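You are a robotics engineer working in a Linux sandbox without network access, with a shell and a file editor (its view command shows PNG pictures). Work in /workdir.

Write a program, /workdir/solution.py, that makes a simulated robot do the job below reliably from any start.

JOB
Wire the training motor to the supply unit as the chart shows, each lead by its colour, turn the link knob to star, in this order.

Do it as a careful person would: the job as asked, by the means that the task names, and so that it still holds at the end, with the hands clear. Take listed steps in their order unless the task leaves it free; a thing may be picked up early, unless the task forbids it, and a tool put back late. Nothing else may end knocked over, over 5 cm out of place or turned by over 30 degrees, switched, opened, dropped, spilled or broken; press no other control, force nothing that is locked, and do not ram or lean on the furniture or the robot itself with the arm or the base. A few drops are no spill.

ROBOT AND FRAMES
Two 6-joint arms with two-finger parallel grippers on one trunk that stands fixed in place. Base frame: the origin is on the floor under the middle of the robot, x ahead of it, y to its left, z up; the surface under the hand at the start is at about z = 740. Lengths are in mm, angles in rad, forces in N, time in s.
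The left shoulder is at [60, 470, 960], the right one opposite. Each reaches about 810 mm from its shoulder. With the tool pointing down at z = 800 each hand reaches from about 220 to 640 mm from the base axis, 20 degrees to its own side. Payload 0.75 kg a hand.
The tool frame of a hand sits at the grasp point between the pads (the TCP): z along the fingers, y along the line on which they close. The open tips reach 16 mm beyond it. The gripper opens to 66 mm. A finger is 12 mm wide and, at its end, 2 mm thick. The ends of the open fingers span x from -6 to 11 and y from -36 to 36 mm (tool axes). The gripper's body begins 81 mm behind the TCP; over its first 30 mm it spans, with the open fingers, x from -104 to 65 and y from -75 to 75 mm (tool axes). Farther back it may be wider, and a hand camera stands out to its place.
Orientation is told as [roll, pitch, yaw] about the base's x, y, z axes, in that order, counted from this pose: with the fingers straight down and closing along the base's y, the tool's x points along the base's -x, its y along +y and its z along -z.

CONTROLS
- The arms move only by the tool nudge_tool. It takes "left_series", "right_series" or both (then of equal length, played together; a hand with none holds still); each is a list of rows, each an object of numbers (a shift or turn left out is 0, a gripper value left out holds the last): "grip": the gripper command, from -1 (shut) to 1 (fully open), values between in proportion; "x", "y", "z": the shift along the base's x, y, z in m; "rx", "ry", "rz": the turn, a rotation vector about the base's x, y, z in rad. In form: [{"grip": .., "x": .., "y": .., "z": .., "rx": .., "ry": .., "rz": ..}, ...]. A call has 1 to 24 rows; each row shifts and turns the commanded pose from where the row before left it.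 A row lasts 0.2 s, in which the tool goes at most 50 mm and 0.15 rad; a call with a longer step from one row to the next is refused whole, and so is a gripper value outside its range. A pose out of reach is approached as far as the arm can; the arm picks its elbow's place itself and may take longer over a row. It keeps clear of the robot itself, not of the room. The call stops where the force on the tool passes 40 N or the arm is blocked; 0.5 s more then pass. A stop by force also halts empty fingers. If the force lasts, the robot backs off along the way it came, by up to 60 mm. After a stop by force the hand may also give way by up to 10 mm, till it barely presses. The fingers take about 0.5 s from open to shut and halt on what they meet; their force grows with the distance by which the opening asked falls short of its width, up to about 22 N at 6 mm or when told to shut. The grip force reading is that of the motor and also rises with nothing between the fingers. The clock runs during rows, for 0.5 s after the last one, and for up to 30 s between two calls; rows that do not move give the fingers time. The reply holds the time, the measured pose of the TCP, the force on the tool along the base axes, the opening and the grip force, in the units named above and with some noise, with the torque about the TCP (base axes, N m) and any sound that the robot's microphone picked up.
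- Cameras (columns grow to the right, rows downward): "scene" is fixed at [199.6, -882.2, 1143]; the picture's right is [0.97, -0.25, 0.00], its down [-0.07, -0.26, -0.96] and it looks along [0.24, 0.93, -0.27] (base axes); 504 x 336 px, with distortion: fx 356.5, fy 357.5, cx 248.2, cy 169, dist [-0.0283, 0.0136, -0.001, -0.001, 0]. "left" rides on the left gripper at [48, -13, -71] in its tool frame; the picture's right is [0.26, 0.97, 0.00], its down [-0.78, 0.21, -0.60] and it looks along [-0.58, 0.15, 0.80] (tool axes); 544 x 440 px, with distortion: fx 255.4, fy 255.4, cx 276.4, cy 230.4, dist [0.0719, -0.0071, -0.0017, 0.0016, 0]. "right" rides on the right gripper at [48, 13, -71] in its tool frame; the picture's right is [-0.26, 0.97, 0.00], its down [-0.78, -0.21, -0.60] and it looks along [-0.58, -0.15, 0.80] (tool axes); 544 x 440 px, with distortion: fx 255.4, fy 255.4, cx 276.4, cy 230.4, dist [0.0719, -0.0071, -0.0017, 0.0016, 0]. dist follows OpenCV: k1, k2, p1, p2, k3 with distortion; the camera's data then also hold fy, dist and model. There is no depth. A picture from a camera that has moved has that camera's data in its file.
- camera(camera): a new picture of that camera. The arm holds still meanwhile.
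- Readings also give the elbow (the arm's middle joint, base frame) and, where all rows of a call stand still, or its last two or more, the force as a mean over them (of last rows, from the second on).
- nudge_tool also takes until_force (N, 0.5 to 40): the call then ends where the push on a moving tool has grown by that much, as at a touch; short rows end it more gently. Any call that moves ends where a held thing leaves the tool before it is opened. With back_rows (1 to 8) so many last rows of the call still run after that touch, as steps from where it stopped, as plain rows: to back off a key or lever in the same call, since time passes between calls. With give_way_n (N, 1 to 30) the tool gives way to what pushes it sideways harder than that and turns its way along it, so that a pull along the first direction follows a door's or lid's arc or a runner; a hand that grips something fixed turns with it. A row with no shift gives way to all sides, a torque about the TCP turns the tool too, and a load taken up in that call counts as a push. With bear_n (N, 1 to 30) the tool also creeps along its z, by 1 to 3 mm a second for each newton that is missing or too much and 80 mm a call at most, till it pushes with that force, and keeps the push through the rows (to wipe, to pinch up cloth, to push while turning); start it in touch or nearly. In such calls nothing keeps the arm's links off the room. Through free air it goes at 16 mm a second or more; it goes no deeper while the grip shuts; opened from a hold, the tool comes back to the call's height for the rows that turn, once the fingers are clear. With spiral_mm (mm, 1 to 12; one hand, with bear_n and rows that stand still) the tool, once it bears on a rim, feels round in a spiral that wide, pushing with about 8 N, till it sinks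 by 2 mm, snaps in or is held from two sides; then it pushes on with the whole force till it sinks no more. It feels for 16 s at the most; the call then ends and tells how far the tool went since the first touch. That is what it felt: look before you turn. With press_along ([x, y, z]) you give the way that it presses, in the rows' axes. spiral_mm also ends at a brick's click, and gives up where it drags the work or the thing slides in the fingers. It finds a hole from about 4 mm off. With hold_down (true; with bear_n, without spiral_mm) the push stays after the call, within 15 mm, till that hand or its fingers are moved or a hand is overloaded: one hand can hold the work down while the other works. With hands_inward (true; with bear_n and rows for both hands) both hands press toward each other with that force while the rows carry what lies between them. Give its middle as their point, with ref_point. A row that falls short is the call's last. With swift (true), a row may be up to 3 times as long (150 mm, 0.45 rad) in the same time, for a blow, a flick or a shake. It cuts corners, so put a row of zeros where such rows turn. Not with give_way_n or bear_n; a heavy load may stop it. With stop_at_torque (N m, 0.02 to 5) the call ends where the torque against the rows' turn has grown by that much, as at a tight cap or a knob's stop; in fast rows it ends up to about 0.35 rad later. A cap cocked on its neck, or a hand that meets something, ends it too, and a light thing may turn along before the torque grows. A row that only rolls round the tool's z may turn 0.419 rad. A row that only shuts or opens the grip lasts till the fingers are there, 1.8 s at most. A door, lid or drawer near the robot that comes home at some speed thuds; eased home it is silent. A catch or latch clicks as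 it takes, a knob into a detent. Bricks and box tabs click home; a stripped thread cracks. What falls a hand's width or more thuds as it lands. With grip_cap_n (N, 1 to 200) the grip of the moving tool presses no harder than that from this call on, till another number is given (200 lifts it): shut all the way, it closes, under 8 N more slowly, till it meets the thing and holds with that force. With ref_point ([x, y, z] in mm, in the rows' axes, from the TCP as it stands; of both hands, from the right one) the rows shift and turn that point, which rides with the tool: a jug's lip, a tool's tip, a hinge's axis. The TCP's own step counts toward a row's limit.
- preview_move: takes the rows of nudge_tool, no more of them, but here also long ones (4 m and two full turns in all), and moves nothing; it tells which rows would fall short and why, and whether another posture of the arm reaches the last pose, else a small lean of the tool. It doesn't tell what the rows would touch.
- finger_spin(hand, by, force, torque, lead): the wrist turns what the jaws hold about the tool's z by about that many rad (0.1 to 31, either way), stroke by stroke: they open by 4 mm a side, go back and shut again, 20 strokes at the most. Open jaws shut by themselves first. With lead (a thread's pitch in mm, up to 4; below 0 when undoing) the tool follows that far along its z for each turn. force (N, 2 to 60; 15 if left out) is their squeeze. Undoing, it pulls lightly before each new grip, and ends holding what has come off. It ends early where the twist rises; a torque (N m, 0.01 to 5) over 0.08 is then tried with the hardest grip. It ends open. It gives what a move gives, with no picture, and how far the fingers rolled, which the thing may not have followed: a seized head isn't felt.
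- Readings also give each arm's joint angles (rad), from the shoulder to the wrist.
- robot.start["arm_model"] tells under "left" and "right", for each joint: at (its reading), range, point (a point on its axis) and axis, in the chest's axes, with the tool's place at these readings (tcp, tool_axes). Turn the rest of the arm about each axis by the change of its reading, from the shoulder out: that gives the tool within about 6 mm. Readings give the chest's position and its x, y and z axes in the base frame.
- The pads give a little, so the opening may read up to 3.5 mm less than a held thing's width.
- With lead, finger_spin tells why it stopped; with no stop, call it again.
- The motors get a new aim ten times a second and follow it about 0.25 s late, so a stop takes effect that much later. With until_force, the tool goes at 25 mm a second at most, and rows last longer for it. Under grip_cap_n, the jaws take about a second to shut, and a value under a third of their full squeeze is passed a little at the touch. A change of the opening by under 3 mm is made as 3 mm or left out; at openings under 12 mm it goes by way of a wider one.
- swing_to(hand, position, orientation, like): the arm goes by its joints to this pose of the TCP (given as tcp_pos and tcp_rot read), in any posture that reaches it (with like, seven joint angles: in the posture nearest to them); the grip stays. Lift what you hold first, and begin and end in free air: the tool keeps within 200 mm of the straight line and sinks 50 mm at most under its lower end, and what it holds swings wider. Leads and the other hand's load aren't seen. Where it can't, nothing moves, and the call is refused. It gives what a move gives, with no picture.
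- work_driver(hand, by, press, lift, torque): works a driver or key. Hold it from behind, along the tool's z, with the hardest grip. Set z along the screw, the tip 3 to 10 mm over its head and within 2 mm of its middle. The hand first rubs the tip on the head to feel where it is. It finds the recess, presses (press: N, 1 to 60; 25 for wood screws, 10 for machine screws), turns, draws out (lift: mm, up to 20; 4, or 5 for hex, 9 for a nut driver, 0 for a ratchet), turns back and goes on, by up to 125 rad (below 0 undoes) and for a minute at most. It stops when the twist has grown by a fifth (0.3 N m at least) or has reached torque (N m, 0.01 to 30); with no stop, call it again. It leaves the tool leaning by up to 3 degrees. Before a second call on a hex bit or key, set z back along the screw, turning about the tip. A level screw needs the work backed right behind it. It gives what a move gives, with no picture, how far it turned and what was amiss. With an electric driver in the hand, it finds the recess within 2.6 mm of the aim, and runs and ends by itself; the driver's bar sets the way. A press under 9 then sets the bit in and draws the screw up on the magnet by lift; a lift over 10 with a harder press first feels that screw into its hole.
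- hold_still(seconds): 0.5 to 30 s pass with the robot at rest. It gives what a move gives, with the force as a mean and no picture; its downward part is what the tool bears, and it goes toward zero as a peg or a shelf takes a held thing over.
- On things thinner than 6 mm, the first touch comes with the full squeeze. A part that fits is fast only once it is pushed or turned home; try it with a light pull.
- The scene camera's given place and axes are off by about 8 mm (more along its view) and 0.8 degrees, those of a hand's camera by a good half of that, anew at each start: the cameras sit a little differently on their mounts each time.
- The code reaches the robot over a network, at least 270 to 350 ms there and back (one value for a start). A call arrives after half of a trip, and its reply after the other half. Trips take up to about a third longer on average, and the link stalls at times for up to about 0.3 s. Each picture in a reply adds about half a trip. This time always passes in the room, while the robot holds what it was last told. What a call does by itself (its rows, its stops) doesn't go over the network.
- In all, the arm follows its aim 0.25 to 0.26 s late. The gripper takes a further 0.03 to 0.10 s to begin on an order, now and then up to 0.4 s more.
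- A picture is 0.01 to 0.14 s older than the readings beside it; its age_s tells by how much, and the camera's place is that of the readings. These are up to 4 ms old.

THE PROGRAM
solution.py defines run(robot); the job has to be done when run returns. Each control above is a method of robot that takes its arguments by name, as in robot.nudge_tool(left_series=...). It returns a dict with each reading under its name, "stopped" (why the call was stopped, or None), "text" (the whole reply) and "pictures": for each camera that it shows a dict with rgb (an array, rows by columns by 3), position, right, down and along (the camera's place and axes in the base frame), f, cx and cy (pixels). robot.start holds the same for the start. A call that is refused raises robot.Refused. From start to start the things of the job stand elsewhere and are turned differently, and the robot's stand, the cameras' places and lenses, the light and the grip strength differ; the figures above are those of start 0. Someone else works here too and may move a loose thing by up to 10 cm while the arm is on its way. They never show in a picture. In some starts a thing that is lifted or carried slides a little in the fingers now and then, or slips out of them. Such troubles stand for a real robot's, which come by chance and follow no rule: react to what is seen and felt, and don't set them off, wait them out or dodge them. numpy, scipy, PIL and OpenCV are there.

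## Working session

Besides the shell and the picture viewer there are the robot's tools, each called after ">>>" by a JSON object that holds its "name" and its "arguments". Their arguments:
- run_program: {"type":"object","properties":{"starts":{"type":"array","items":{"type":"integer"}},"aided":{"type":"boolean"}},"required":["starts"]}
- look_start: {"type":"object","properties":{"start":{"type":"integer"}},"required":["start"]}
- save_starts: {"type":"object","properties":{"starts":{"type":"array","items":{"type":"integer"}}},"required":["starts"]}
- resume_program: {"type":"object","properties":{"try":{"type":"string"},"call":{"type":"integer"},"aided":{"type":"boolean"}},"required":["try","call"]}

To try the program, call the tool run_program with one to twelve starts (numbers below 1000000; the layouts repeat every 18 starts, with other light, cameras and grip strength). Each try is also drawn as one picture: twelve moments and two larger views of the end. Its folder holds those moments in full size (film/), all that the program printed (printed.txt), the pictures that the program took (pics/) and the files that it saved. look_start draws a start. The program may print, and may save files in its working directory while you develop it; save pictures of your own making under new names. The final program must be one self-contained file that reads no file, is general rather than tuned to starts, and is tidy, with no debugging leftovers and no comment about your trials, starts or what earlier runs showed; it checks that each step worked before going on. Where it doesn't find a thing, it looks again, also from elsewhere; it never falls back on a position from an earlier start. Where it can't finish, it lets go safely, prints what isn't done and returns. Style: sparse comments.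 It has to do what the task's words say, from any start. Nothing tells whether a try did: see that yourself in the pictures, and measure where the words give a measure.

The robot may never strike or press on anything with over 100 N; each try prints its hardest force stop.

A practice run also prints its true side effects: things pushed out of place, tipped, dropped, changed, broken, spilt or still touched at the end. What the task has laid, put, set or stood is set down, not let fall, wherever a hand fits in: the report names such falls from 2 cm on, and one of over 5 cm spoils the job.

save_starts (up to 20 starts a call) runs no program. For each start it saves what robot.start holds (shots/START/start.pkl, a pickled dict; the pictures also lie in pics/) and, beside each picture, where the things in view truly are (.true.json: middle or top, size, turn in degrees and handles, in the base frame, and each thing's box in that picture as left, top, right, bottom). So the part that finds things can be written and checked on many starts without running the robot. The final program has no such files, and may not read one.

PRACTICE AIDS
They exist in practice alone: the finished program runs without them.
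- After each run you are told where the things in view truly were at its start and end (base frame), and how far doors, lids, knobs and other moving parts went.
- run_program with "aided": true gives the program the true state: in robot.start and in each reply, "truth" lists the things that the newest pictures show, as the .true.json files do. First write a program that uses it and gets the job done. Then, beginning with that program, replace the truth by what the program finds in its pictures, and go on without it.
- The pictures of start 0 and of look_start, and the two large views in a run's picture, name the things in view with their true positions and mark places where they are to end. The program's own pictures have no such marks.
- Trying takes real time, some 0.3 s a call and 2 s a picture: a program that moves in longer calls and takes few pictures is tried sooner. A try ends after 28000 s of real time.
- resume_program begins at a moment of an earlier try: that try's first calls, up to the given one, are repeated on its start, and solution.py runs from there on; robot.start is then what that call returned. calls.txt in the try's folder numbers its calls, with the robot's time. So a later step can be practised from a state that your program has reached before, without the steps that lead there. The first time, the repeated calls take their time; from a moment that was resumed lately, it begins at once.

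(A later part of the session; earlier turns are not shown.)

```bash
cd /workdir && cat src/d_see.py src/e_plug.py
```

```text
# Colours: judged against the bench mat, since each camera has its own cast and exposure.

COLOURS = ("brown", "black", "grey", "blue", "green")


def ramp(value, low, high):
    return np.clip((value - low) / (high - low), 0, 1)


def mat_tint(views):
    """The mat's red and blue over its green, as this camera sees them."""
    spots = np.array([[x, y, BENCH] for x in range(290, 470, 10) for y in range(-330, 330, 10)], float)
    seen = np.concatenate([v.sample(v.rgb, spots)[v.shows(spots)] for v in views]) + 2.0
    seen = np.log(seen[seen.max(1) <= max(240, np.percentile(seen.max(1), 10))])
    return np.median(seen[:, ::2] - seen[:, 1:2], axis=0)


def colour_maps(view):
    """For each colour, how well each pixel has it, from 0 to 1."""
    rgb = cv2.GaussianBlur(view.rgb.astype(np.float32), (0, 0), 0.7)
    log = np.log(rgb + 6)
    red, blue = (log[..., 2 * k] - log[..., 1] - np.float32(view.chain.tint[k]) for k in (0, 1))
    burnt = ramp(rgb[..., 0], 238, 252)
    mat = ((np.abs(red) < 0.07) & (np.abs(blue) < 0.08) & (rgb[..., 1] > 70)) | (rgb.max(2) > 245)
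    usual = np.median(log[..., 1][mat]) if mat.sum() > 2000 else np.log(200.0)
    near = [cv2.GaussianBlur(a.astype(np.float32), (0, 0), 18) for a in (log[..., 1] * mat, mat)]
    light = log[..., 1] - (near[0] + 0.05 * np.float32(usual)) / (near[1] + 0.05)
    maps = {"blue": ramp(blue - red, 0.42, 0.75) * ramp(blue, 0.2, 0.4),
            "green": ramp(-red, 0.17, 0.4) * ramp(blue, 0.25, 0.1),
            "brown": ramp(red, 0.06, 0.17) * ramp(-light, 0.1, 0.3),
            "red": ramp(red, 0.3, 0.5), "burnt": burnt}
    plain = 1 - np.max([maps[c] for c in ("blue", "green", "brown")], axis=0)
    neutral = ramp(blue - red, 0.05, 0.21)
    maps["black"] = plain * ramp(-light + 0.25 * neutral, 0.72, 0.95)
    maps["grey"] = plain * neutral * (1 - maps["black"]) * (1 - burnt) * (1 - cv2.dilate(maps["blue"], np.ones((5, 5))))
    maps["mat"] = 1 - np.max([maps[c] for c in COLOURS], axis=0)
    return maps


# The two units: each has a row of five sockets with coloured rings on its front.

RING_RADIUS, SOCKET_PITCH, SOCKET_HEIGHT = 10.0, 40.0, 48.0
UNIT_SIZE = np.array([87.0, 216.0, 80.0])
RINGS = {"supply": (None, None, None, "blue", "green"), "motor": ("green", "red", "red", "red", "blue")}


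class Solid:
    """A box that the hands must keep clear of."""

    def __init__(self, centre, axes, size):
        self.centre, self.axes, self.half = centre, axes, np.asarray(size) / 2

    def distance(self, points):
        out = np.abs((points - self.centre) @ self.axes) - self.half
        return np.linalg.norm(np.maximum(out, 0), axis=-1) + np.minimum(out.max(-1), 0)

    def hides(self, view, points):
        eye = (view.place - self.centre) @ self.axes
        ray = (points - view.place) @ self.axes + 1e-9
        a, b = (-self.half - eye) / ray, (self.half - eye) / ray
        enter, leave = np.minimum(a, b).max(-1), np.maximum(a, b).min(-1)
        return (enter < leave) & (enter < 1) & (leave > 0)


class Unit:
    def __init__(self, name, middle, yaw):
        self.name, self.middle, self.yaw = name, np.array(middle, float), yaw

    @property
    def axes(self):
        """Inward, to the left, up."""
        return turn(self.yaw * UP)

    @property
    def sockets(self):
        return self.middle - SOCKET_PITCH * np.arange(-2, 3)[:, None] * self.axes[:, 1]

    def solid(self, margin=0.0):
        offset = [UNIT_SIZE[0] / 2, 0, UNIT_SIZE[2] / 2 - SOCKET_HEIGHT]
        return Solid(self.middle + self.axes @ offset, self.axes, UNIT_SIZE + 2 * margin)


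def nearest_point(places, rays):
    across = np.eye(3) - rays[:, :, None] * rays[:, None]
    return np.linalg.solve(across.sum(0) + 1e-9 * np.eye(3), np.einsum("nij,nj->i", across, places))


def ring_blobs(view):
    """Coloured ellipses, each with the ray to it and the distance at which it has a ring's size."""
    maps, hidden, found = colour_maps(view), view.fingers(2), []
    for colour in ("green", "blue", "red"):
        mask = ((maps[colour] > 0.5) & ~hidden).astype(np.uint8)
        for outline in cv2.findContours(mask, cv2.RETR_EXTERNAL, cv2.CHAIN_APPROX_NONE)[0]:
            if not 16 < len(outline) < 250:
                continue
            filled = cv2.drawContours(np.zeros_like(mask), [outline], 0, 1, cv2.FILLED)
            rays = view.rays(view.straighten(cv2.findNonZero(filled)))
            flat, spread, _ = np.linalg.svd((rays - rays.mean(0)) / np.sqrt(len(rays)), full_matrices=False)
            within = np.linalg.norm(flat[:, :2], axis=1) * np.sqrt(len(rays)) < 2.05
            if within.mean() > 0.97 and spread[1] > 0.3 * spread[0]:
                found.append((colour, view.place, unit(rays.mean(0)), RING_RADIUS / (2 * spread[0])))
    return found


def find_units(views):
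    """The units whose rings the views agree on."""
    blobs = [b for v in views for b in ring_blobs(v)]
    if len(blobs) < 8:
        return {}
    colours, places, rays, ranges = (np.array(a) for a in zip(*blobs))

    def agree(point, colour, within):
        reach = point - places
        ahead = np.sum(reach * rays, 1)
        off = np.linalg.norm(reach - ahead[:, None] * rays, axis=1)
        return (colours == colour) & (off < within) & (np.abs(ahead / ranges - 1) < 0.25)

    rings = {"green": [], "blue": [], "red": []}
    for i, j in itertools.combinations(range(len(blobs)), 2):
        if colours[i] == colours[j] and rays[i] @ rays[j] < 0.98:
            point = nearest_point(places[[i, j]], rays[[i, j]])
            backers = agree(point, colours[i], 3.0)
            if backers[i] and backers[j] and abs(point[2] - BENCH - SOCKET_HEIGHT) < 30:
                point = nearest_point(places[backers], rays[backers])
                if all(np.linalg.norm(point - other) > 2 for other in rings[colours[i]]):
                    rings[colours[i]].append(point)
    units = {}
    for name, row in RINGS.items():
        best = 4
        for (i, first), (j, second) in itertools.combinations([r for r in enumerate(row) if r[1]], 2):
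            for a, b in itertools.product(rings[first], rings[second]):
                step = (a - b) / (j - i)
                if abs(np.linalg.norm(step) - SOCKET_PITCH) > 3 or step[1] < 25 or abs(step[2]) > 3:
                    continue
                trial = Unit(name, a + (i - 2) * step, np.arctan2(-step[0], step[1]))
                votes = sum(agree(s, c, 3.0).sum() for s, c in zip(trial.sockets, row) if c)
                if votes > best:
                    units[name], best = trial, votes
    return units


def sight_ring(view, socket, axes, within=3.5, hidden=None):
    """Where a ring's rim is centred on the plane of its face, or None where it is not plain to see."""
    toward = socket - view.place
    pixel = np.linalg.norm(toward) / view.f[0]
    if unit(toward) @ axes[:, 0] < 0.3 or pixel > 1.5:
        return None
    angles, radii = np.arange(48) * np.pi / 24, np.arange(-4, 4.01, 0.25)
    spokes = np.c_[np.cos(angles), np.sin(angles)]
    image = np.sqrt(cv2.GaussianBlur(view.rgb.astype(np.float32), (0, 0), 0.6))
    shift = np.zeros(2)
    for reach in (within, 1.5):
        points = socket + (shift + spokes[:, None] * (RING_RADIUS + radii)[:, None]) @ axes[:, 1:].T
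        shown = view.shows(points) & (True if hidden is None else ~hidden(points))
        slope = np.gradient(ndimage.gaussian_filter1d(view.sample(image, points), 1.5, axis=1), axis=1)
        strength = np.maximum(slope.sum(2), 0) * ndimage.binary_erosion(shown, np.ones((1, 7)))
        grid = np.arange(-reach, reach + 0.01, 0.25)
        moves = np.array(list(itertools.product(grid, grid)))
        index = np.clip(np.round((moves @ spokes.T + 4) * 4).astype(int), 0, len(radii) - 1)
        move = moves[np.sqrt(strength[np.arange(48), index]).sum(1).argmax()]
        window = np.abs(radii - (spokes @ move)[:, None]) < 1.3
        weight = (strength * window) ** 3
        edge = (weight @ radii) / (weight.sum(1) + 1e-12)
        peak = (strength * window).max(1)
        use = (peak > max(0.12, 0.3 * np.percentile(peak, 85))) & (shown | ~window).all(1)
        for _ in range(2):
            if use.sum() < 16 or np.linalg.eigvalsh(spokes[use].T @ spokes[use])[0] < 4:
                return None
            move = np.linalg.lstsq(spokes[use], edge[use], rcond=None)[0]
            use &= np.abs(edge - spokes @ move) < 0.5
        shift = shift + move
    return socket + axes[:, 1:] @ shift if use.sum() >= 16 else None


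def ring_tracks(units, views):
    """For each socket of each unit, its sightings."""
    tracks = {}
    for box in units.values():
        for k, socket in enumerate(box.sockets):
            seen = [(i, sight_ring(v, socket, box.axes)) for i, v in enumerate(views)]
            tracks[box.name, k] = [(i, views[i].straighten(views[i].project(p))[0]) for i, p in seen if p is not None]
    return tracks


def fit_unit(box, views, tracks):
    """Sets the unit where its rings were sighted; returns how many sightings agree."""
    sightings = [(k, views[i], spot) for k in range(5) for i, spot in tracks[box.name, k]]
    if len(sightings) < 6:
        return 0

    def miss(x):
        sockets = Unit(box.name, x[:3], x[3] / 100).sockets
        local = np.array([(sockets[k] - v.place) @ v.axes for k, v, _ in sightings])
        return (local[:, :2] - local[:, 2:] * [spot for _, _, spot in sightings]).ravel()

    fit = least_squares(miss, np.r_[box.middle, 100 * box.yaw], loss="cauchy", f_scale=0.5)
    box.middle, box.yaw = fit.x[:3], fit.x[3] / 100
    return int((np.linalg.norm(fit.fun.reshape(-1, 2), axis=1) < 1).sum())


# The chart stands behind the supply unit. Its rows of dots run in the order of the sockets.

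def chart_plane(supply, marks):
    """A point on the chart, and its axes to the right and upward."""
    local = (marks - supply.middle) @ supply.axes
    local = local[(local[:, 0] > UNIT_SIZE[0] + 10) & (local[:, 0] < 400) & (np.abs(local[:, 1] - 30) < 160) & (local[:, 2] > 35)]
    if len(local) < 12:
        return None
    terms, chance = np.c_[np.ones(len(local)), local[:, 1:]], np.random.default_rng(0)
    picks = [chance.choice(len(local), 3, replace=False) for _ in range(200)]
    fits = [np.abs(terms @ np.linalg.lstsq(terms[k], local[k, 0], rcond=None)[0] - local[:, 0]) < 2 for k in picks]
    agree = max(fits, key=np.sum)
    depth, skewed, lean = np.linalg.lstsq(terms[agree], local[agree, 0], rcond=None)[0]
    right = supply.axes @ unit([-skewed, -1, 0])
    upward = supply.axes @ [lean, 0, 1]
    return supply.middle + supply.axes @ [depth + 90 * lean, 0, 90], right, unit(upward - right * (upward @ right))


def chart_picture(plane, units, views):
    """The chart seen square on, a pixel to a millimetre, with its paper made white."""
    centre, right, upward = plane
    points = centre + np.arange(-360, 260)[None, :, None] * right - np.arange(-170, 150)[:, None, None] * upward
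    total, count = np.zeros(points.shape), np.zeros(points.shape[:2])
    for view in views:
        toward = centre - view.place
        shown = view.shows(points, 6) & ~np.any([u.solid(4).hides(view, points) for u in units.values()], axis=0)
        if shown.mean() < 0.1 or unit(toward) @ np.cross(upward, right) < 0.5 or np.linalg.norm(toward) > 520:
            continue
        picture = view.sample(view.rgb, points).astype(np.float32) + 1
        paper = np.dstack([ndimage.maximum_filter(ndimage.uniform_filter(c * shown, 5), 45) for c in picture.transpose(2, 0, 1)])
        weight = shown * ramp(-paper.min(2), -262, -245)
        total += weight[..., None] * picture / np.maximum(paper, 1)
        count += weight
    return ((total + 1e-3) / (count[..., None] + 1e-3)).astype(np.float32)


def ink_colour(ink):
    red, green, blue = np.log(ink + 0.02)
    if blue - red > 0.35 and blue > green + 0.15:
        return "blue"
    if green - red > 0.25:
        return "green"
    if red - blue > 0.3:
        return "brown"
    return "black" if green < -0.75 else "grey"


def read_chart(picture):
    """For each colour, the numbers of its sockets on the supply and the motor; None where it isn't legible."""
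    ink = 1 - picture.min(2)
    solid = cv2.morphologyEx(ink, cv2.MORPH_OPEN, cv2.getStructuringElement(cv2.MORPH_ELLIPSE, (11, 11)))
    spots = cv2.GaussianBlur(solid, (0, 0), 4) - cv2.GaussianBlur(solid, (0, 0), 10)
    dots = np.argwhere((spots == ndimage.maximum_filter(spots, 25)) & (spots > 0.04))
    columns, smooth = [], cv2.GaussianBlur(picture, (0, 0), 2)
    for top, bottom in itertools.combinations(dots, 2):
        height, slant = bottom - top
        if 70 < height < 220 and abs(slant) < 0.06 * height:
            apart = np.linalg.norm(np.linspace(top, bottom, 5)[:, None] - dots, axis=2)
            column = dots[apart.argmin(1)]
            colours = [ink_colour(smooth[r, c]) for r, c in column]
            if apart.min(1).max() < 3.5 and set(colours) == set(COLOURS):
                columns.append((top[1], colours))
    if len(columns) != 2:
        return None
    (_, supply), (_, motor) = sorted(columns)
    return {colour: {"supply": supply.index(colour), "motor": motor.index(colour)} for colour in COLOURS}


# Plugs. A plug's own axes: along its pin, to the left, up; its place is the middle of its body.

HALF_BODY, HALF_WIDTH, PIN_TIP, TAIL_END = 16.0, 6.5, 32.0, 28.0
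BODY = np.array([corner * (np.array([HALF_BODY, HALF_WIDTH, HALF_WIDTH]) - 1.1 * (1 - axis))
                 for corner in itertools.product((-1, 1), repeat=3) for axis in np.eye(3)])


def round_part(*sections):
    angles = np.arange(12) * np.pi / 6
    return np.array([[x, r * np.cos(a), r * np.sin(a)] for x, r in sections for a in angles])


TAIL = round_part((-HALF_BODY, 4.4), (-TAIL_END, 2.5))
CORD = round_part((-TAIL_END, 2.5), (-TAIL_END - 10, 4.0))
PIN = round_part((HALF_BODY, 2.0), (PIN_TIP - 1.4, 2.0), (PIN_TIP, 0.9))


def changes(x=(0,), y=(0,), z=(0,), pitch=(0,), yaw=(0,)):
    return np.array(list(itertools.product(x, y, z, (0,), pitch, yaw)), float)


LYING = changes(np.arange(-4, 4.1), np.arange(-2, 2.1), (-2, 0, 2, 5), (-0.12, 0, 0.12), (-0.1, 0, 0.1))
ON_BENCH = (3, 3, 2.5, 0.03, 0.06, 0.15)
STANDING_OUT = changes(x=np.arange(-13, 3.1, 0.5), y=(-1.5, 0, 1.5))
SLIPPED = changes(x=np.arange(-7, 7.1, 0.7), z=np.arange(-7, 4.1), pitch=np.arange(-0.36, 0.37, 0.04))


class Plug:
    def __init__(self, colour, place, axes, score=0.0):
        self.colour, self.place, self.axes, self.score = colour, np.array(place, float), axes, score

    def at(self, local):
        return self.place + np.asarray(local, float) @ self.axes.T

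    def moved(self, change):
        """Shifted and turned in its own axes."""
        return Plug(self.colour, self.at(change[:3]), self.axes @ turn(change[3:]), self.score)

    def solid(self):
        return Solid(self.at([-2, 0, 0]), self.axes, [2 * HALF_BODY + 12, 2 * HALF_WIDTH, 2 * HALF_WIDTH])


class BenchMap:
    """The colours on a patch of the bench, seen from above."""
    CELL = 1.25

    def __init__(self, views, solids, low, high, height):
        self.low, self.height = np.array(low, float), height
        x, y = np.meshgrid(*(np.arange(a, b, self.CELL) for a, b in zip(low, high)), indexing="ij")
        points = np.dstack([x, y, np.full_like(x, height)])
        names = COLOURS + ("mat",)
        total, weight = np.zeros(x.shape + (len(names),), np.float32), np.zeros(x.shape, np.float32)
        for view in views:
            toward = view.place - points
            distance = np.linalg.norm(toward, axis=2)
            steep = toward[..., 2] / distance
            shown = view.shows(points) & (steep > 0.5) & (distance < 520)
            for solid in solids:
                shown[shown] = ~solid.hides(view, points[shown])
            if shown.any():
                maps = colour_maps(view)
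                worth = (shown * steep ** 4 * (300 / distance) ** 2 * (1 - 0.7 * view.sample(maps["burnt"], points))).astype(np.float32)
                total += worth[..., None] * np.dstack([view.sample(maps[c], points) for c in names])
                weight += worth
        self.known = (weight > 0).astype(np.float32)
        self.maps = dict(zip(names, (total / np.maximum(weight, 1e-6)[..., None]).transpose(2, 0, 1)))
        bare = cv2.morphologyEx(np.uint8((self.maps["mat"] > 0.5) | (weight == 0)), cv2.MORPH_OPEN, np.ones((6, 6)))
        patches = ndimage.label(cv2.morphologyEx(bare, cv2.MORPH_CLOSE, np.ones((25, 25))))[0]
        self.on_mat = np.float32(patches == 1 + np.argmax(np.bincount(patches.ravel(), self.known.ravel(), 2)[1:]))

    def value(self, image, points):
        cells = (np.asarray(points)[..., :2] - self.low) / self.CELL
        return ndimage.map_coordinates(image, np.moveaxis(cells, -1, 0), order=1, mode="nearest")

    def plugs(self, colour):
        """Whatever looks like a plug of this colour, the best first."""
        own = self.maps[colour]
        # Glare turns a black plug's flat top grey, but not its round tail.
        top = own + 0.9 * self.maps["grey"] * (colour == "black")
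        core = cv2.GaussianBlur(top, (0, 0), 3.5 / self.CELL)
        around = cv2.blur(self.maps["mat"], (45, 45)) / np.maximum(cv2.blur(self.known, (45, 45)), 0.05)
        peaks = np.argwhere((core == ndimage.maximum_filter(core, 9)) & (core > 0.55) & (around > 0.3))
        parts = [np.array(list(itertools.product(x, y)), float) for x, y in (
            (np.linspace(-14, 14, 8), (-4.5, -1.5, 1.5, 4.5)), (np.linspace(-14, 14, 8), (-12, 12)),
            (np.linspace(-38, -20, 6), (0,)), ((-30, -26, -22, 22, 26, 30), (-7.5, 7.5)), ((40, 43, 46), (-3, 0, 3)),
            ((24, 28), (0,)))]
        weights = (1, -0.6, 0.35, -0.4, -0.3, 0 if colour == "grey" else -0.15)
        yaws = np.arange(72) * np.pi / 36
        frames = turn(yaws[:, None] * UP)
        shifts = np.array(list(itertools.product(np.arange(-8, 8.1, 2), (-1.5, 0, 1.5))))
        found = []
        for peak in sorted(peaks, key=lambda k: -core[tuple(k)])[:25]:
            centre = self.low + peak * self.CELL
            spots = [centre + np.einsum("aij,spj->aspi", frames[:, :2, :2], shifts[:, None] + part) for part in parts]
            score = sum(w * self.value(image, at).mean(2) for w, image, at in zip(weights, [top, top] + 4 * [own], spots))
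            a, s = np.unravel_index(score.argmax(), score.shape)
            found.append(Plug(colour, np.r_[centre + frames[a, :2, :2] @ shifts[s], self.height - 1], frames[a], score.max()))
            plug = found[-1]
            plug.score *= (0.5 + 0.5 * self.cord(plug)) * self.tail_matches(plug) * (1 - 0.7 * self.stripe(plug))
            plug.score *= 0.55 + 0.45 * self.value(self.on_mat, plug.at(BODY)).mean()
        best = []
        for plug in sorted(found, key=lambda p: -p.score):
            if plug.score > 0.5 and all(np.linalg.norm(plug.place - p.place) > 22 for p in best):
                best.append(plug)
        return best

    def stripe(self, plug):
        """How plainly its colour runs straight on past both ends, as that of a line on the bench does, from 0 to 1."""
        heading = np.linspace(-0.1, 0.1, 9)[:, None, None]
        line = np.r_[-75:-37:4, 38:76:4][:, None] * np.dstack([np.cos(heading), np.sin(heading), 0 * heading])
        left, middle, right = (self.value(self.maps[plug.colour], plug.at(line + [0, y, 0])) for y in (-9, 0, 9))
        return float(ramp(np.percentile(middle - np.maximum(left, right), 15, axis=-1).max(), 0.1, 0.35))

    def tail_matches(self, plug):
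        """Tells black from grey by the tail, from 0 to 1."""
        spots = plug.at([[x, y, 0] for x in np.arange(-34, -18, 2) for y in (-1, 1)])
        blacker = np.mean(self.value(self.maps["black"] - self.maps["grey"], spots))
        return float(ramp({"black": blacker, "grey": -blacker}.get(plug.colour, 1), -0.2, 0.1))

    def cord(self, plug):
        """How plainly a thin cord of its colour runs over the mat from the plug's tail, from 0 to 1."""
        run = np.arange(0, 45, 3.0)
        start, first, second = np.array(list(itertools.product(np.linspace(-0.3, 0.3, 7), *[np.linspace(-0.04, 0.04, 9)] * 2))).T
        heading = start[:, None] + first[:, None] * np.minimum(run, 21) + second[:, None] * np.maximum(run - 21, 0)
        along = np.dstack([-np.cos(heading), np.sin(heading), 0 * heading]) @ plug.axes.T
        line, aside = plug.at([-TAIL_END, 0, 0]) + 3 * np.cumsum(along, 1), 7 * np.cross(UP, along)
        own, mat = self.maps[plug.colour], self.maps["mat"]
        beside = np.maximum(*(self.value(own, line + k * aside) for k in (1, -1)))
        on_mat = 0.3 + 0.7 * np.minimum(*(self.value(mat, line + k * aside) for k in (1, -1)))
        seen = self.value(self.known, line)
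        plain = ramp(self.value(own, line) - beside, 0.1, 0.5) * on_mat
        return float(np.max((plain * seen + 0.5 * (1 - seen)).mean(1)))

    def follow_cord(self, plug, steps=24, step=5.0):
        """Places along the plug's cord where it is plain to see: how far from the tail, the place, the heading."""
        own, bends = self.maps[plug.colour], np.linspace(-0.3, 0.3, 9)
        tracks, totals = np.array([[[*plug.at([-TAIL_END, 0, 0])[:2], heading(plug.axes) + np.pi, 0]]]), np.zeros(1)
        for _ in range(steps):
            x, y, angle, _ = np.repeat(tracks[:, -1], len(bends), 0).T
            bend = np.tile(bends, len(tracks))
            along = np.column_stack([np.cos(angle + bend), np.sin(angle + bend)])
            spots, aside = np.column_stack([x, y]) + step * along, 7 * along[:, ::-1] * [-1, 1]
            plain = self.value(own, spots) - np.maximum(self.value(own, spots + aside), self.value(own, spots - aside))
            totals = np.repeat(totals, len(bends)) + plain - 2 * bend ** 2
            best = np.argsort(-totals)[:200]
            ends = np.column_stack([spots, angle + bend, plain])[best, None]
            tracks, totals = np.hstack([tracks[best // len(bends)], ends]), totals[best]
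        track = tracks[0]
        return [(k * step, track[k, :2], track[k - 1:k + 2, 2].mean()) for k in range(3, steps)
                if track[k - 1:k + 2, 3].min() > 0.3 and track[1:k, 3].mean() > 0.2]


def outline(plug, view):
    """Points on the plug's visible edges, in its own axes, with their normals in the picture and their kind."""
    parts = {"body": BODY, "tail": TAIL, "pin": PIN, "cord": CORD}
    pixels = {name: view.project(plug.at(part)).astype(np.float32) for name, part in parts.items()}
    hulls = {name: cv2.convexHull(p, returnPoints=False)[:, 0] for name, p in pixels.items()}
    points, normals, kinds = [], [], []
    for name in ("body", "tail", "pin"):
        others = [pixels[other][hulls[other]] for other in parts if other != name]
        for i, j in zip(hulls[name], np.roll(hulls[name], -1)):
            a, b = pixels[name][i], pixels[name][j]
            n = int(min(np.round(np.linalg.norm(b - a) / 2 + 0.2), 40))
            normal = unit([b[1] - a[1], a[0] - b[0] + 1e-9])
            normal *= np.sign(normal @ (a - pixels[name].mean(0)))
            for share in (np.arange(n) + 0.5) / n:
                if all(cv2.pointPolygonTest(o, tuple(map(float, a + share * (b - a))), True) < -1.5 for o in others):
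                    points.append(parts[name][i] + share * (parts[name][j] - parts[name][i]))
                    normals.append(normal)
                    kinds.append(name)
    return np.array(points), np.array(normals), np.array(kinds)


class EdgeFinder:
    """How well the edges in a picture bear out a plug's outline."""
    OFFSETS = np.arange(-16, 16.01, 0.5)

    def __init__(self, view, colour, solids):
        self.view, self.solids, maps = view, solids, colour_maps(view)
        self.own = maps[colour] + {"black": 0.6 * maps["grey"], "grey": 0.4 * maps["black"]}.get(colour, 0)
        self.foreign = np.max([maps[c] for c in COLOURS if c != colour and {c, colour} != {"black", "grey"}], axis=0)
        self.image = cv2.GaussianBlur(view.rgb.astype(np.float32), (0, 0), 0.6)
        self.free = np.pad(~view.fingers(3)[2:-2, 2:-2], 2).astype(np.float32)

    def profiles(self, plug):
        """For each outline point: edges across it of the right and of any kind, its slopes, whether it counts and is covered."""
        local, normals, kinds = outline(plug, self.view)
        points = plug.at(local)
        keep = self.view.sample(self.free, points) > 0.99
        for solid in self.solids:
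            keep &= ~solid.hides(self.view, points)
        if keep.sum() < 8:
            return (np.zeros((0, len(self.OFFSETS))),) * 2 + (np.zeros((0, 6)), keep[:0], keep[:0])
        local, normals, kinds, pixels = local[keep], normals[keep], kinds[keep], self.view.project(points[keep])
        lines = (pixels[:, None] + self.OFFSETS[:, None] * normals[:, None]).astype(np.float32)
        image, own, foreign, free = (cv2.remap(a, lines[..., 0], lines[..., 1], cv2.INTER_LINEAR)
                                     for a in (self.image, self.own, self.foreign, self.free))
        covered = (foreign - own)[:, (self.OFFSETS < 0) & (self.OFFSETS > -3)].mean(1) > 0.3
        slope = np.linalg.norm(ndimage.gaussian_filter1d(image, 1.2, axis=1, order=1), axis=2) * (free > 0.99)
        level = np.sqrt(image.mean((1, 2)))[:, None]
        own = np.pad(ndimage.uniform_filter1d(own, 4, axis=1), ((0, 0), (4, 4)), mode="edge")
        inner, outer, edge = own[:, :-8], own[:, 8:], slope / (slope + 0.9 * level + 1e-6)
        fitting = np.where(kinds[:, None] == "pin", 0.7 * (1 - 0.8 * outer), 0.1 + 0.2 * inner + 0.7 * ramp(inner - outer, 0, 0.7))
        moves = [self.view.project(plug.moved(d).at(local)) - pixels for d in 1e-3 * np.eye(6)]
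        return fitting * edge, edge * ramp(inner, 0.1, 0.5), np.einsum("kni,ni->nk", moves, normals) / 1e-3, kinds != "pin", covered


def fit_plug(plug, views, spread, solids=(), search=None):
    """The pose near the given one that fits the pictures; its score is the share of the outline that is borne out."""
    finders, start, change = [EdgeFinder(v, plug.colour, solids) for v in views], plug, np.zeros(6)
    offsets, prior = EdgeFinder.OFFSETS, np.diag(np.array(spread, float) ** -2)
    for window in (None,) * 2 * (search is not None) + (3.0, 2.0, 1.5, 1.2, 1.2):
        strength, plain, J, counts, covered = (np.concatenate(a) for a in zip(*(f.profiles(plug) for f in finders)))
        if len(J) < 25:
            return Plug(plug.colour, start.place, start.axes)
        if window is None:
            index = np.clip(np.round(2 * ((search - change) @ J.T - offsets[0])).astype(int), 0, len(offsets) - 1)
            gain = ndimage.gaussian_filter1d(strength, 1.5, axis=1)[np.arange(len(J)), index].sum(1)
            change = search[np.argmax(gain - 0.25 * np.sum(search ** 2 * np.diag(prior), 1))]
        else:
            near = strength * np.exp(-0.5 * (offsets / window) ** 2)
            peak = offsets[near.argmax(1)]
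            weight = (strength * (np.abs(offsets - peak[:, None]) <= 1.5)) ** 4
            miss, sure = weight @ offsets / (weight.sum(1) + 1e-12), near.max(1)
            weight = sure / (1 + (miss / (0.6 * window)) ** 2)
            change = change + np.linalg.solve((J.T * weight) @ J + prior, (J.T * weight) @ miss - prior @ change)
        plug = start.moved(change)
    borne = (plain[np.arange(len(J)), near.argmax(1)] > 0.2) & (np.abs(miss) < 1.5)
    plug.score = float(np.sum(borne & counts & ~covered) / max(np.sum(counts & ~covered), 0.7 * counts.sum(), 1))
    return plug
```

```bash
cd /workdir && cat src/f_site.py src/h_knob.py devhead.py devtail.py build.py summ.py; diff src_021/g_job.py src/g_job.py | grep -n "def connect" ; sed -n '/def connect/,/def recover/p' src_021/g_job.py
```

```text
# The bench: what stands and lies where, and how the hands get about on it.

# Poses for the left hand, mirrored for the right: x, y, z, roll, pitch, yaw.
BENCH_VIEWS = [(320, 380, 1000, 0.0, 0.1, 0.0), (450, 350, 1000, 0.0, 0.05, 0.2), (470, 170, 990, -0.2, 0.05, -0.1),
               (380, 100, 1000, -0.15, -0.1, 0.0), (300, 120, 1000, 0.0, 0.1, 0.2)]
UNIT_VIEWS = [(400, 40, 930, -0.4, 0.1, 1.1), (400, 80, 885, -0.45, -0.3, 0.0), (330, 60, 890, -0.2, -0.55, -0.3),
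              (330, 200, 890, 0.1, -0.55, -0.2), (380, 320, 885, 0.2, -0.35, -0.6), (410, 350, 950, 0.0, -0.35, -1.2)]
SPARE_VIEWS = [(360, 260, 1050, 0.0, -0.45, -0.2), (360, 120, 1060, -0.2, -0.4, 0.2), (300, 30, 960, -0.3, -0.45, 0.0),
               (340, 300, 940, 0.2, -0.5, 0.2)]
REST = (300, 430, 1020, 0.0, 0.0, 0.0)
FINGERTIP = np.array([2.25, 0.0, 16.0])
SIGHT = unit([-0.24, 0.0, 0.97])


def leaning(arm, p, angle):
    """A turn that leans the hand back toward its shoulder."""
    return turn(angle * unit(np.cross(UP, arm.chain.points[1] - p)))


class Site:
    def __init__(self, robot):
        self.arms = [Arm(robot, hand) for hand in HANDS]
        self.units, self.wiring, self.loose, self.seated, self.not_there = {}, None, [], {}, []
        self.slope = np.array([0.0, 0.0, BENCH])

    def bench(self, p):
        return self.slope @ [p[0], p[1], 1]

    def solids(self, margin=0.0, but=None):
        solids = [box.solid(margin) for box in self.units.values()]
        if "motor" in self.units:
            box = self.units["motor"]
            solids += [Solid(box.middle + box.axes @ centre, box.axes, size) for centre, size in
                       (([55, 0, 43], [40, 40, 22]), ([145, 0, 8], [110, 150, 112]))]
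        return solids + [plug.solid() for plug in self.seated.values() if plug is not but]

    def clearance(self, p, R, opening, solids, held=None):
        shape = hand_shape(round(opening))
        if held is not None:
            shape = np.vstack([shape, held.at(BODY), held.at(PIN[-12:])])
        points = p + shape @ R.T
        return min([s.distance(points).min() for s in solids if s.distance(p) < 220], default=99.0)

    def travel(self, arm, p, R):
        """Up, across and down, by the lowest way that is clear."""
        for other in self.arms:
            if other is not arm and other.busy:
                self.rest(other)
        arm.busy = True
        solids, held, (p0, R0) = self.solids(), arm.held, arm.pose
        ends = [(p0, R0), (np.asarray(p, float), R)]
        room = min(6.0, *(self.clearance(a, b, arm.opening, solids, held) - 1 for a, b in ends))
        short = bool(np.linalg.norm(p - p0) < 40 and np.linalg.norm(turn_between(R0, R)) < 0.3)
        for height in (0,) * short + (90, 125, 160, 210):
            tops = [(arm.pulled_in(np.r_[a[:2], max(a[2], self.bench(a) + height)], b), b) for a, b in ends]
            rise = arm.line([tops[0]], 45, slow=False) if np.linalg.norm(tops[0][0] - p0) > 2 else []
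            across = arm.sweep((rise or [arm.q])[-1], arm.posture(*tops[1])) if height else []
            path = rise + across + arm.line([ends[1]], 30, start=(rise + across or [arm.q])[-1])
            if all(self.clearance(*arm.chain.true_pose(q), arm.opening, solids, held) > room for q in path):
                if arm.follow(path):
                    raise Trouble(f"the {arm.hand} hand met something on its way")
                return
        raise Trouble(f"the {arm.hand} hand has no clear way")

    def visit(self, arm, pose):
        x, y, z, roll, pitch, yaw = pose
        self.travel(arm, np.array([x, y * arm.side, z], float), attitude(roll * arm.side, pitch, yaw * arm.side))

    def rest(self, arm):
        self.visit(arm, REST)
        arm.busy = False

    def look_around(self, arm, poses):
        views = []
        for pose in poses:
            self.visit(arm, pose)
            arm.grip(FULL_OPENING)
            views.append(arm.look())
            keep("survey", views[-1])  #D
        return views

    def look_down(self, arm, target, yaw, distance=210.0, pitch=0.0):
        """A picture with the target in the part that the fingers leave free."""
        for lean in np.radians(np.arange(0, 41, 5)):
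            for twist in (0, 0.6, -0.6):
                R = leaning(arm, target, lean) @ attitude(0, pitch, yaw + twist)
                p = target - R @ (arm.chain.mount[0] + distance * SIGHT)
                if arm.reaches(p, R) and self.clearance(p, R, FULL_OPENING, self.solids()) > 8:
                    self.travel(arm, p, R)
                    arm.grip(FULL_OPENING)
                    return arm.look()
        raise Trouble(f"the {arm.hand} hand cannot look at {np.round(target)}")

    def survey(self):
        """Calibrates the arms, and finds the units, the wiring and the plugs."""
        chains = [arm.chain for arm in self.arms]
        for arm in self.arms:
            self.rest(arm)
        views = [v for arm in self.arms for v in self.look_around(arm, BENCH_VIEWS + UNIT_VIEWS)]
        for attempt in range(2):
            support, marks = calibrate(chains, views)
            note("support", support)  #D
            for chain in chains:
                chain.tint = mat_tint([v for v in views if v.chain is chain])
            colour_maps.cache_clear()
            self.units = find_units(views)
            if len(self.units) == 2:
                plane = chart_plane(self.units["supply"], marks)
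                self.wiring = plane and read_chart(chart_picture(plane, self.units, views))
            borne = [sum(n >= 15 for n, v in zip(support, views) if v.chain is chain) for chain in chains]
            note("units", list(self.units), self.wiring, borne)  #D
            if self.wiring and min(borne) >= 4 or attempt:
                break
            views += [v for arm in self.arms for v in self.look_around(arm, SPARE_VIEWS)]
        if not self.wiring:
            raise Trouble("the chart cannot be read" if len(self.units) == 2 else "the units were not found")
        tracks = ring_tracks(self.units, views)
        for box in self.units.values():
            fit_unit(box, views, tracks)
        self.slope[2] = np.mean([box.middle[2] for box in self.units.values()]) - SOCKET_HEIGHT
        for arm, name in zip(self.arms[::-1], ("motor", "supply")):
            views += self.look_at_sockets(arm, self.units[name])
        tracks = ring_tracks(self.units, views)
        calibrate(chains, views, [t for t in tracks.values() if len(t) > 2])
        for box in self.units.values():
            fit_unit(box, views, tracks)
            note(box.name, box.middle, np.degrees(box.yaw), [len(tracks[box.name, k]) for k in range(5)])  #D
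        LOG["err"] = {a.hand: a.chain.error.copy() for a in self.arms}  #D
        self.find_loose(views)
        points = [p.place - HALF_WIDTH * UP for p in self.loose]
        points = np.array(points + [s - SOCKET_HEIGHT * UP for box in self.units.values() for s in box.sockets[::2]])
        terms = np.c_[points[:, :2], np.ones(len(points))]
        self.slope = least_squares(lambda x: np.r_[terms @ x - points[:, 2], 100 * x[:2]], self.slope, loss="cauchy").x
        note("bench", self.slope * [1e3, 1e3, 1], terms @ self.slope - points[:, 2])  #D

    def look_at_sockets(self, arm, box):
        views = []
        for socket in box.sockets[::2]:
            for lean in np.radians(np.arange(0, 36, 5)):
                R = leaning(arm, socket, lean) @ attitude(0, -0.3, box.yaw)
                p = socket + box.axes @ [-75, 0, 25]
                if arm.reaches(p, R) and self.clearance(p, R, arm.opening, self.solids()) > 15:
                    self.travel(arm, p, R)
                    views.append(arm.look())
                    keep("sockets", views[-1])  #D
                    break
        return views

    def plugs_in(self, views, bench_map, colour, expected=None):
        """The plugs of a colour on a map whose outlines the best of the pictures bear out."""
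        found, solids = [], self.solids()
        for guess in bench_map.plugs(colour)[:6] + ([Plug(colour, expected.place, expected.axes)] if expected else []):
            guess.place[2] = self.bench(guess.place) + HALF_WIDTH
            near = [v for v in views if v.shows(guess.at(BODY)).all() and unit(v.place - guess.place)[2] > 0.6]
            near = sorted(near, key=lambda v: np.linalg.norm(v.place - guess.place))[:3]
            if near:
                plug = fit_plug(guess, near, ON_BENCH, solids, LYING)
                LOG["cands"].append((len(LOG["calls"]), colour, plug.place, guess.score, plug.score, len(near)))  #D
                if plug.score > (0.62 if guess.score else 0.9) and all(np.linalg.norm(plug.place - p.place) > 22 for p in found):
                    doubts = sum(p.colour == colour and np.linalg.norm(p.place - plug.place) < 20 for p in self.not_there)
                    found.append(Plug(colour, plug.place, plug.axes, plug.score + 0.5 * guess.score - 0.2 * doubts))
        return sorted(found, key=lambda p: -p.score)

    def find_loose(self, views):
        bench_map = BenchMap(views, self.solids(4), (190, -560), (640, 560), self.bench([400, 0]) + 7.5)
        self.loose = [plug for colour in COLOURS if self.open_sockets(colour)
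                      for plug in self.plugs_in(views, bench_map, colour)[:len(self.open_sockets(colour))]]
        note("loose", *[f"{p.colour}{p.place[:2].astype(int)}{p.score:.2f}" for p in self.loose])  #D

    def scan(self, spare=False):
        arms = sorted(self.arms, key=lambda arm: not arm.busy)
        self.find_loose([v for arm in arms for v in self.look_around(arm, BENCH_VIEWS + UNIT_VIEWS[1:5] * spare)])

    def open_sockets(self, colour):
        return [name for name in RINGS if (name, colour) not in self.seated]


# The link knob on top of the motor's unit: a bar on a dome, with a white stripe toward its tip.

KNOB, STAR = np.array([51.5, 0.0, 32.0]), -np.pi / 4
KNOB_PARTS = [(round_part((0, 14.5), (6, 13.5), (11, 7))[:, ::-1], 1),
              (np.array(list(itertools.product((-16, 16.5), (-4.6, 4.6), (3, 22)))), 1),
              (np.array(list(itertools.product((6.5, 16), (-1.2, 1.2), (22,)))), -3)]


def find_knob(view, box):
    """The knob's pivot and the heading of its stripe; None where it is not plain to see."""
    pivot, grey = box.middle + box.axes @ KNOB, view.rgb.astype(np.float32).mean(2)
    panel = np.median(view.sample(grey, pivot + np.array(list(itertools.product((-25, -20, 0), (-30, 30), (0,)))) @ box.axes.T))
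    corner = np.clip(np.round(view.project(pivot + 11 * UP)).astype(int) - 75, 0, None)
    dark = ((ramp(grey / panel, 0.8, 0.45) - 0.5) * ~view.fingers(2))[corner[1]:corner[1] + 150, corner[0]:corner[0] + 150]
    if min(dark.shape) < 100:
        return None
    dark = cv2.resize(dark.astype(np.float32), None, fx=2, fy=2)

    def painted(x):
        mask = np.zeros(dark.shape, np.float32)
        for part, value in KNOB_PARTS:
            pixels = 2 * (view.project(pivot + [x[0], x[1], 0] + part @ turn(x[2] / 12 * UP).T) - corner) + 0.5
            cv2.fillConvexPoly(mask, cv2.convexHull(np.round(8 * pixels).astype(np.int32)), value, shift=3)
        return mask

    def best(options):
        return max(options, key=lambda x: np.sum(painted(x) * dark))

    x = best(np.array(list(itertools.product((-2, 0, 2), (-2, 0, 2), 12 * (box.yaw + np.radians(np.arange(-180, 180, 9)))))))
    for step in (1, 1, 1, 0.5, 0.5, 0.25, 0.25):
        x = best(x + step * np.array(list(itertools.product((0, -1, 1), repeat=3))))
    mask = painted(x)
    note("knob", x[:2], np.degrees(x[2] / 12), dark[mask > 0].mean(), dark[mask < 0].mean())  #D
    if dark[mask > 0].mean() < 0.2 or dark[mask < 0].mean() > 0.1:
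        return None
    return pivot + [x[0], x[1], 0], x[2] / 12


def turn_knob(site):
    """Pinches the bar and turns it till its stripe is seen to point at star; returns whether it does."""
    box = site.units["motor"]
    top = box.middle + box.axes @ KNOB + 22 * UP
    arm, goal = min(site.arms, key=lambda arm: np.linalg.norm(arm.chain.points[1] - top)), box.yaw + STAR
    for attempt in range(7):
        view = site.look_down(arm, top, box.yaw + (0, 0.3, -0.3)[attempt % 3], 150)
        keep("knob", view)  #D
        found = find_knob(view, box)
        if found is None:
            continue
        pivot, heading = found
        note("  truth", [t["now"] for t in arm.reply.get("truth", []) if "now" in t])  #D
        if abs(heading - goal) < np.radians(7):
            return True
        if attempt == 6:
            break
        for lean in np.radians(np.arange(0, 46, 2)):
            down, poses = leaning(arm, pivot, lean) @ -UP, []
            for angle in np.linspace(heading, goal + np.sign(goal - heading) * np.radians(3 + 2 * attempt), 7):
                across = unit(np.cross([np.cos(angle), np.sin(angle), 0], down))
                R = np.column_stack([np.cross(across, down), across, down])
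                poses.append((pivot + 14.5 * UP - R @ FINGERTIP, R))
            if all(arm.reaches(p, R) for p, R in poses):
                break
        p, R = poses[0]
        arm.grip(22)
        site.travel(arm, p - 26 * down, R)
        for back in (12, 5, 0):
            arm.move(p - back * down, R)
        arm.grip(0)
        note("  pinch", np.degrees(lean), arm.pose[0] - p, arm.opening, arm.force)  #D
        if 6 < arm.opening < 14:
            arm.move(*poses[-1], via=poses[1:-1])
        note("  turned", arm.pose[0] - poses[-1][0], arm.opening, arm.force, arm.reply[arm.hand + "_moment"], arm.heard, [t["now"] for t in arm.reply.get("truth", []) if "now" in t])  #D
        site.let_go(arm)
    return False


def run(robot):
    job, wired, starred = Job(robot), False, False
    try:
        job.survey()
        wired = job.wire()
        starred = wired and turn_knob(job)
    except (Trouble, robot.Refused) as trouble:
        print(f"Stopped: {trouble}")
    job.recover()
    for arm in job.arms:
        try:
            if arm.busy:
                job.rest(arm)
        except (Trouble, robot.Refused) as trouble:
            print(f"The {arm.hand} hand is not back at rest: {trouble}")
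    for name, colour in itertools.product(RINGS, COLOURS):
        if (name, colour) not in job.seated or job.standing_out.get((name, colour)):
            print(f"Not done: the {colour} lead is not home in the {name}'s socket.")
    print("Done: the motor is wired and the knob is at star." if starred else "Not done: the knob is not at star.")

import pickle, time
LOG = dict(views=[], calls=[], notes=[])
_TXT = open("log.txt", "w")
np.set_printoptions(precision=2, suppress=True, linewidth=220)
def note(*a):
    _TXT.write(f"[{len(LOG['calls'])}] " + " ".join(str(round(float(x), 2)) if isinstance(x, (float, np.floating)) else str(x) for x in a) + "\n"); _TXT.flush()
    if a[0] == "TROUBLE":
        LOG["troubles"] = LOG.get("troubles", 0) + 1
        if LOG["troubles"] > 9: raise RuntimeError("too many troubles")
    if LOG.get("break") == len(LOG["calls"]): LOG["break"] = None; raise Resumed
class Resumed(BaseException): pass
def keep(tag, view, **info):
    LOG["views"].append(dict(tag=tag, call=len(LOG["calls"]), rgb=view.rgb, f=view.f, centre=view.centre, dist=view.dist, q=view.q, opening=view.opening,
        hand="left" if view.chain.points[0][1] > 0 else "right", error=view.chain.error.copy(), **info))
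    note("view", len(LOG["views"]) - 1, tag)
class Recorder:
    def __init__(self, robot):
        self.queue = []; self._r = robot; self.start = robot.start; self.Refused = robot.Refused; LOG["start"] = dict(robot.start)
    def __getattr__(self, name):
        f = getattr(self._r, name)
        def g(**k):
            if self.queue:
                n, _, o = self.queue.pop(0); assert n == name, (n, name, len(LOG["calls"]))
            else: o = f(**k)
            LOG["calls"].append((name, k, {a: b for a, b in o.items() if a != "pictures" or name == "camera"}))
            return o
        return g
def dump():
    pickle.dump(LOG, open("log.pkl", "wb"))
def truth(arm, plug):
    t = [np.array(x["centre"]) for x in arm.reply.get("truth", []) if x["name"] == plug.colour + " plug"]
    if not t: return ""
    c = plug.at([8, 0, 0]); t = min(t, key=lambda x: np.linalg.norm(x - c))
    return f"T{t.astype(int)} e{np.round(c - t, 1)}"
LOG["cands"] = []; LOG["states"] = {}
def state(job):
    P = lambda p: (p.colour, p.place.copy(), p.axes.copy(), p.score)
    LOG["states"][len(LOG["calls"])] = dict(arms=[dict(error=a.chain.error.copy(), tint=a.chain.tint, play=a.play.copy(), asked=a.asked, busy=a.busy, q=a.q.copy(), opening=a.opening) for a in job.arms],
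        units={n: (u.middle.copy(), u.yaw) for n, u in job.units.items()}, wiring=job.wiring, slope=job.slope.copy(), loose=[P(p) for p in job.loose], seated={k: P(p) for k, p in job.seated.items()},
        failures={c: [(p, (*g.spot, g.pitch, g.roll, g.opening)) for p, g in v] for c, v in job.failures.items()})
def restore(robot, run, upto):
    D = pickle.load(open(f"/workdir/runs/{run}/log.pkl", "rb")); call = max(c for c in D["states"] if c <= upto); S = D["states"][call]
    LOG["calls"][:] = D["calls"][:call]; robot.queue = D["calls"][call:upto]; LOG["states"] = {c: s for c, s in D["states"].items() if c <= upto}
    robot.start = LOG["start"] = D["start"]; LOG["truth"] = D["truth"]; job = Job(robot)
    for a, s in zip(job.arms, S["arms"]):
        a.chain.error, a.chain.tint, a.play, a.asked, a.busy, a.q, a.opening = (s[k] for k in ("error", "tint", "play", "asked", "busy", "q", "opening"))
    job.units = {n: Unit(n, *u) for n, u in S["units"].items()}; job.wiring, job.slope = S["wiring"], S["slope"]
    job.loose = [Plug(*p) for p in S["loose"]]; job.seated = {k: Plug(*p) for k, p in S["seated"].items()}
    job.failures = {c: [(p, Grasp(*g)) for p, g in v] for c, v in S.get("failures", {}).items()}
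    for v in D["views"]:
        o = D["calls"][v["call"] - 1][2]
        if call < v["call"] <= upto and "pictures" not in o:
            ch = job.arms[v["hand"] == "right"].chain; p, R = ch.pose(v["q"]); A = R @ ch.mount[1]
            o["pictures"] = {v["hand"]: dict(rgb=v["rgb"], f=v["f"][0], fy=v["f"][1], cx=v["centre"][0], cy=v["centre"][1], dist=v["dist"], position=p + R @ ch.mount[0], right=A[:, 0], down=A[:, 1], along=A[:, 2])}
    return job
def replay(robot, run, upto):
    job = restore(robot, run, upto); LOG["break"] = upto
    try: job.connect(*job.next_task())
    except Resumed: pass
    return job
def pose_truth(arm, colour, near):
    P = [t for t in arm.reply.get("truth", []) if t["name"] == colour + " plug" and np.linalg.norm(t["centre"] - near) < 60]
    return " ".join(f"T{np.array(t['centre']).astype(int)} t{t['tilt']:.0f}" for t in P)
_run = run
def run(robot):
    robot = Recorder(robot)
    LOG["truth"] = robot.start.get("truth")
    try: _run(robot)
    except Exception:
        import traceback; note("CRASH", traceback.format_exc()); print("CRASH")
    finally: dump()
import glob,sys,re
src=''.join(open(f).read() for f in sorted(glob.glob('/workdir/src/*.py')))
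if 'final' in sys.argv: src=''.join(l for l in src.splitlines(True) if not l.rstrip().endswith('#D'))
else: src+=open('/workdir/devhead.py').read()+''.join(open(f).read() for f in sys.argv[1:])+open('/workdir/devtail.py').read()
compile(src,'solution.py','exec'); open('/workdir/solution.py','w').write(src); print(src.count('\n'),'lines')
import sys,glob,re
for d in sorted(glob.glob(f'/workdir/runs/{sys.argv[1]}_*'),key=lambda d:int(d.split('start')[1])):
    L=open(d+'/log.txt').read().splitlines(); n=lambda k:sum(k in l for l in L)
    snaps=[re.search(r'push (\S+ \S+ \S+)',l).group(1).replace(' 0','').replace(' ','/') for l in L if ' push ' in l and 'snap' in l]
    print(d.split('_')[-1],'tasks',n('] TASK'),'seated',n('SEATED'),'scans',n('] loose'),'put',n('put down'),'snaps',' '.join(snaps))
    for l in L:
        if re.search('TROUBLE|MISSED|NOSNAP|RESEAT|CRASH|Error',l) or 'STOP' in l and '-s' in sys.argv: print('    ',l[:130])
    def connect(self, plug, name):
        """Puts the plug into its socket, or else moves it to where it can be taken better."""
        hands = self.hands_for(name, plug.colour)
        if not hands:
            raise Trouble(f"the {name}'s socket for the {plug.colour} lead is out of reach")
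        within = [arm for arm in self.arms if np.linalg.norm((plug.place - arm.chain.points[1])[:2]) < 700]
        arm, pitch = ([hand for hand in hands if hand[0] in within] or hands)[0]
        if arm not in within:
            arm, pitch = self.arms[int(plug.place[1] < 0)], None
        note("TASK", plug.colour, name, arm.hand, pitch and np.degrees(pitch), plug.place)  #D
        state(self)  #D
        above, bench_map = self.find_again(arm, plug)
        grasp = pitch and self.plan_grasp(arm, plug, bench_map, pitch)
        if grasp:
            self.pick_up(arm, plug, grasp, above, True)
            return self.insert(arm, name)
        for arm in sorted(self.arms, key=lambda other: other is not arm):
            grasp = self.plan_grasp(arm, plug, bench_map)
            if grasp:
                self.pick_up(arm, plug, grasp, above, False)
                return self.put_down(arm, self.socket(name, plug.colour) + [-150, 60 * hands[0][0].side, 0])
        self.failures.setdefault(plug.colour, []).append((plug.place, Grasp()))
        raise Trouble(f"the {plug.colour} plug cannot be grasped where it lies")

    def recover(self):
```

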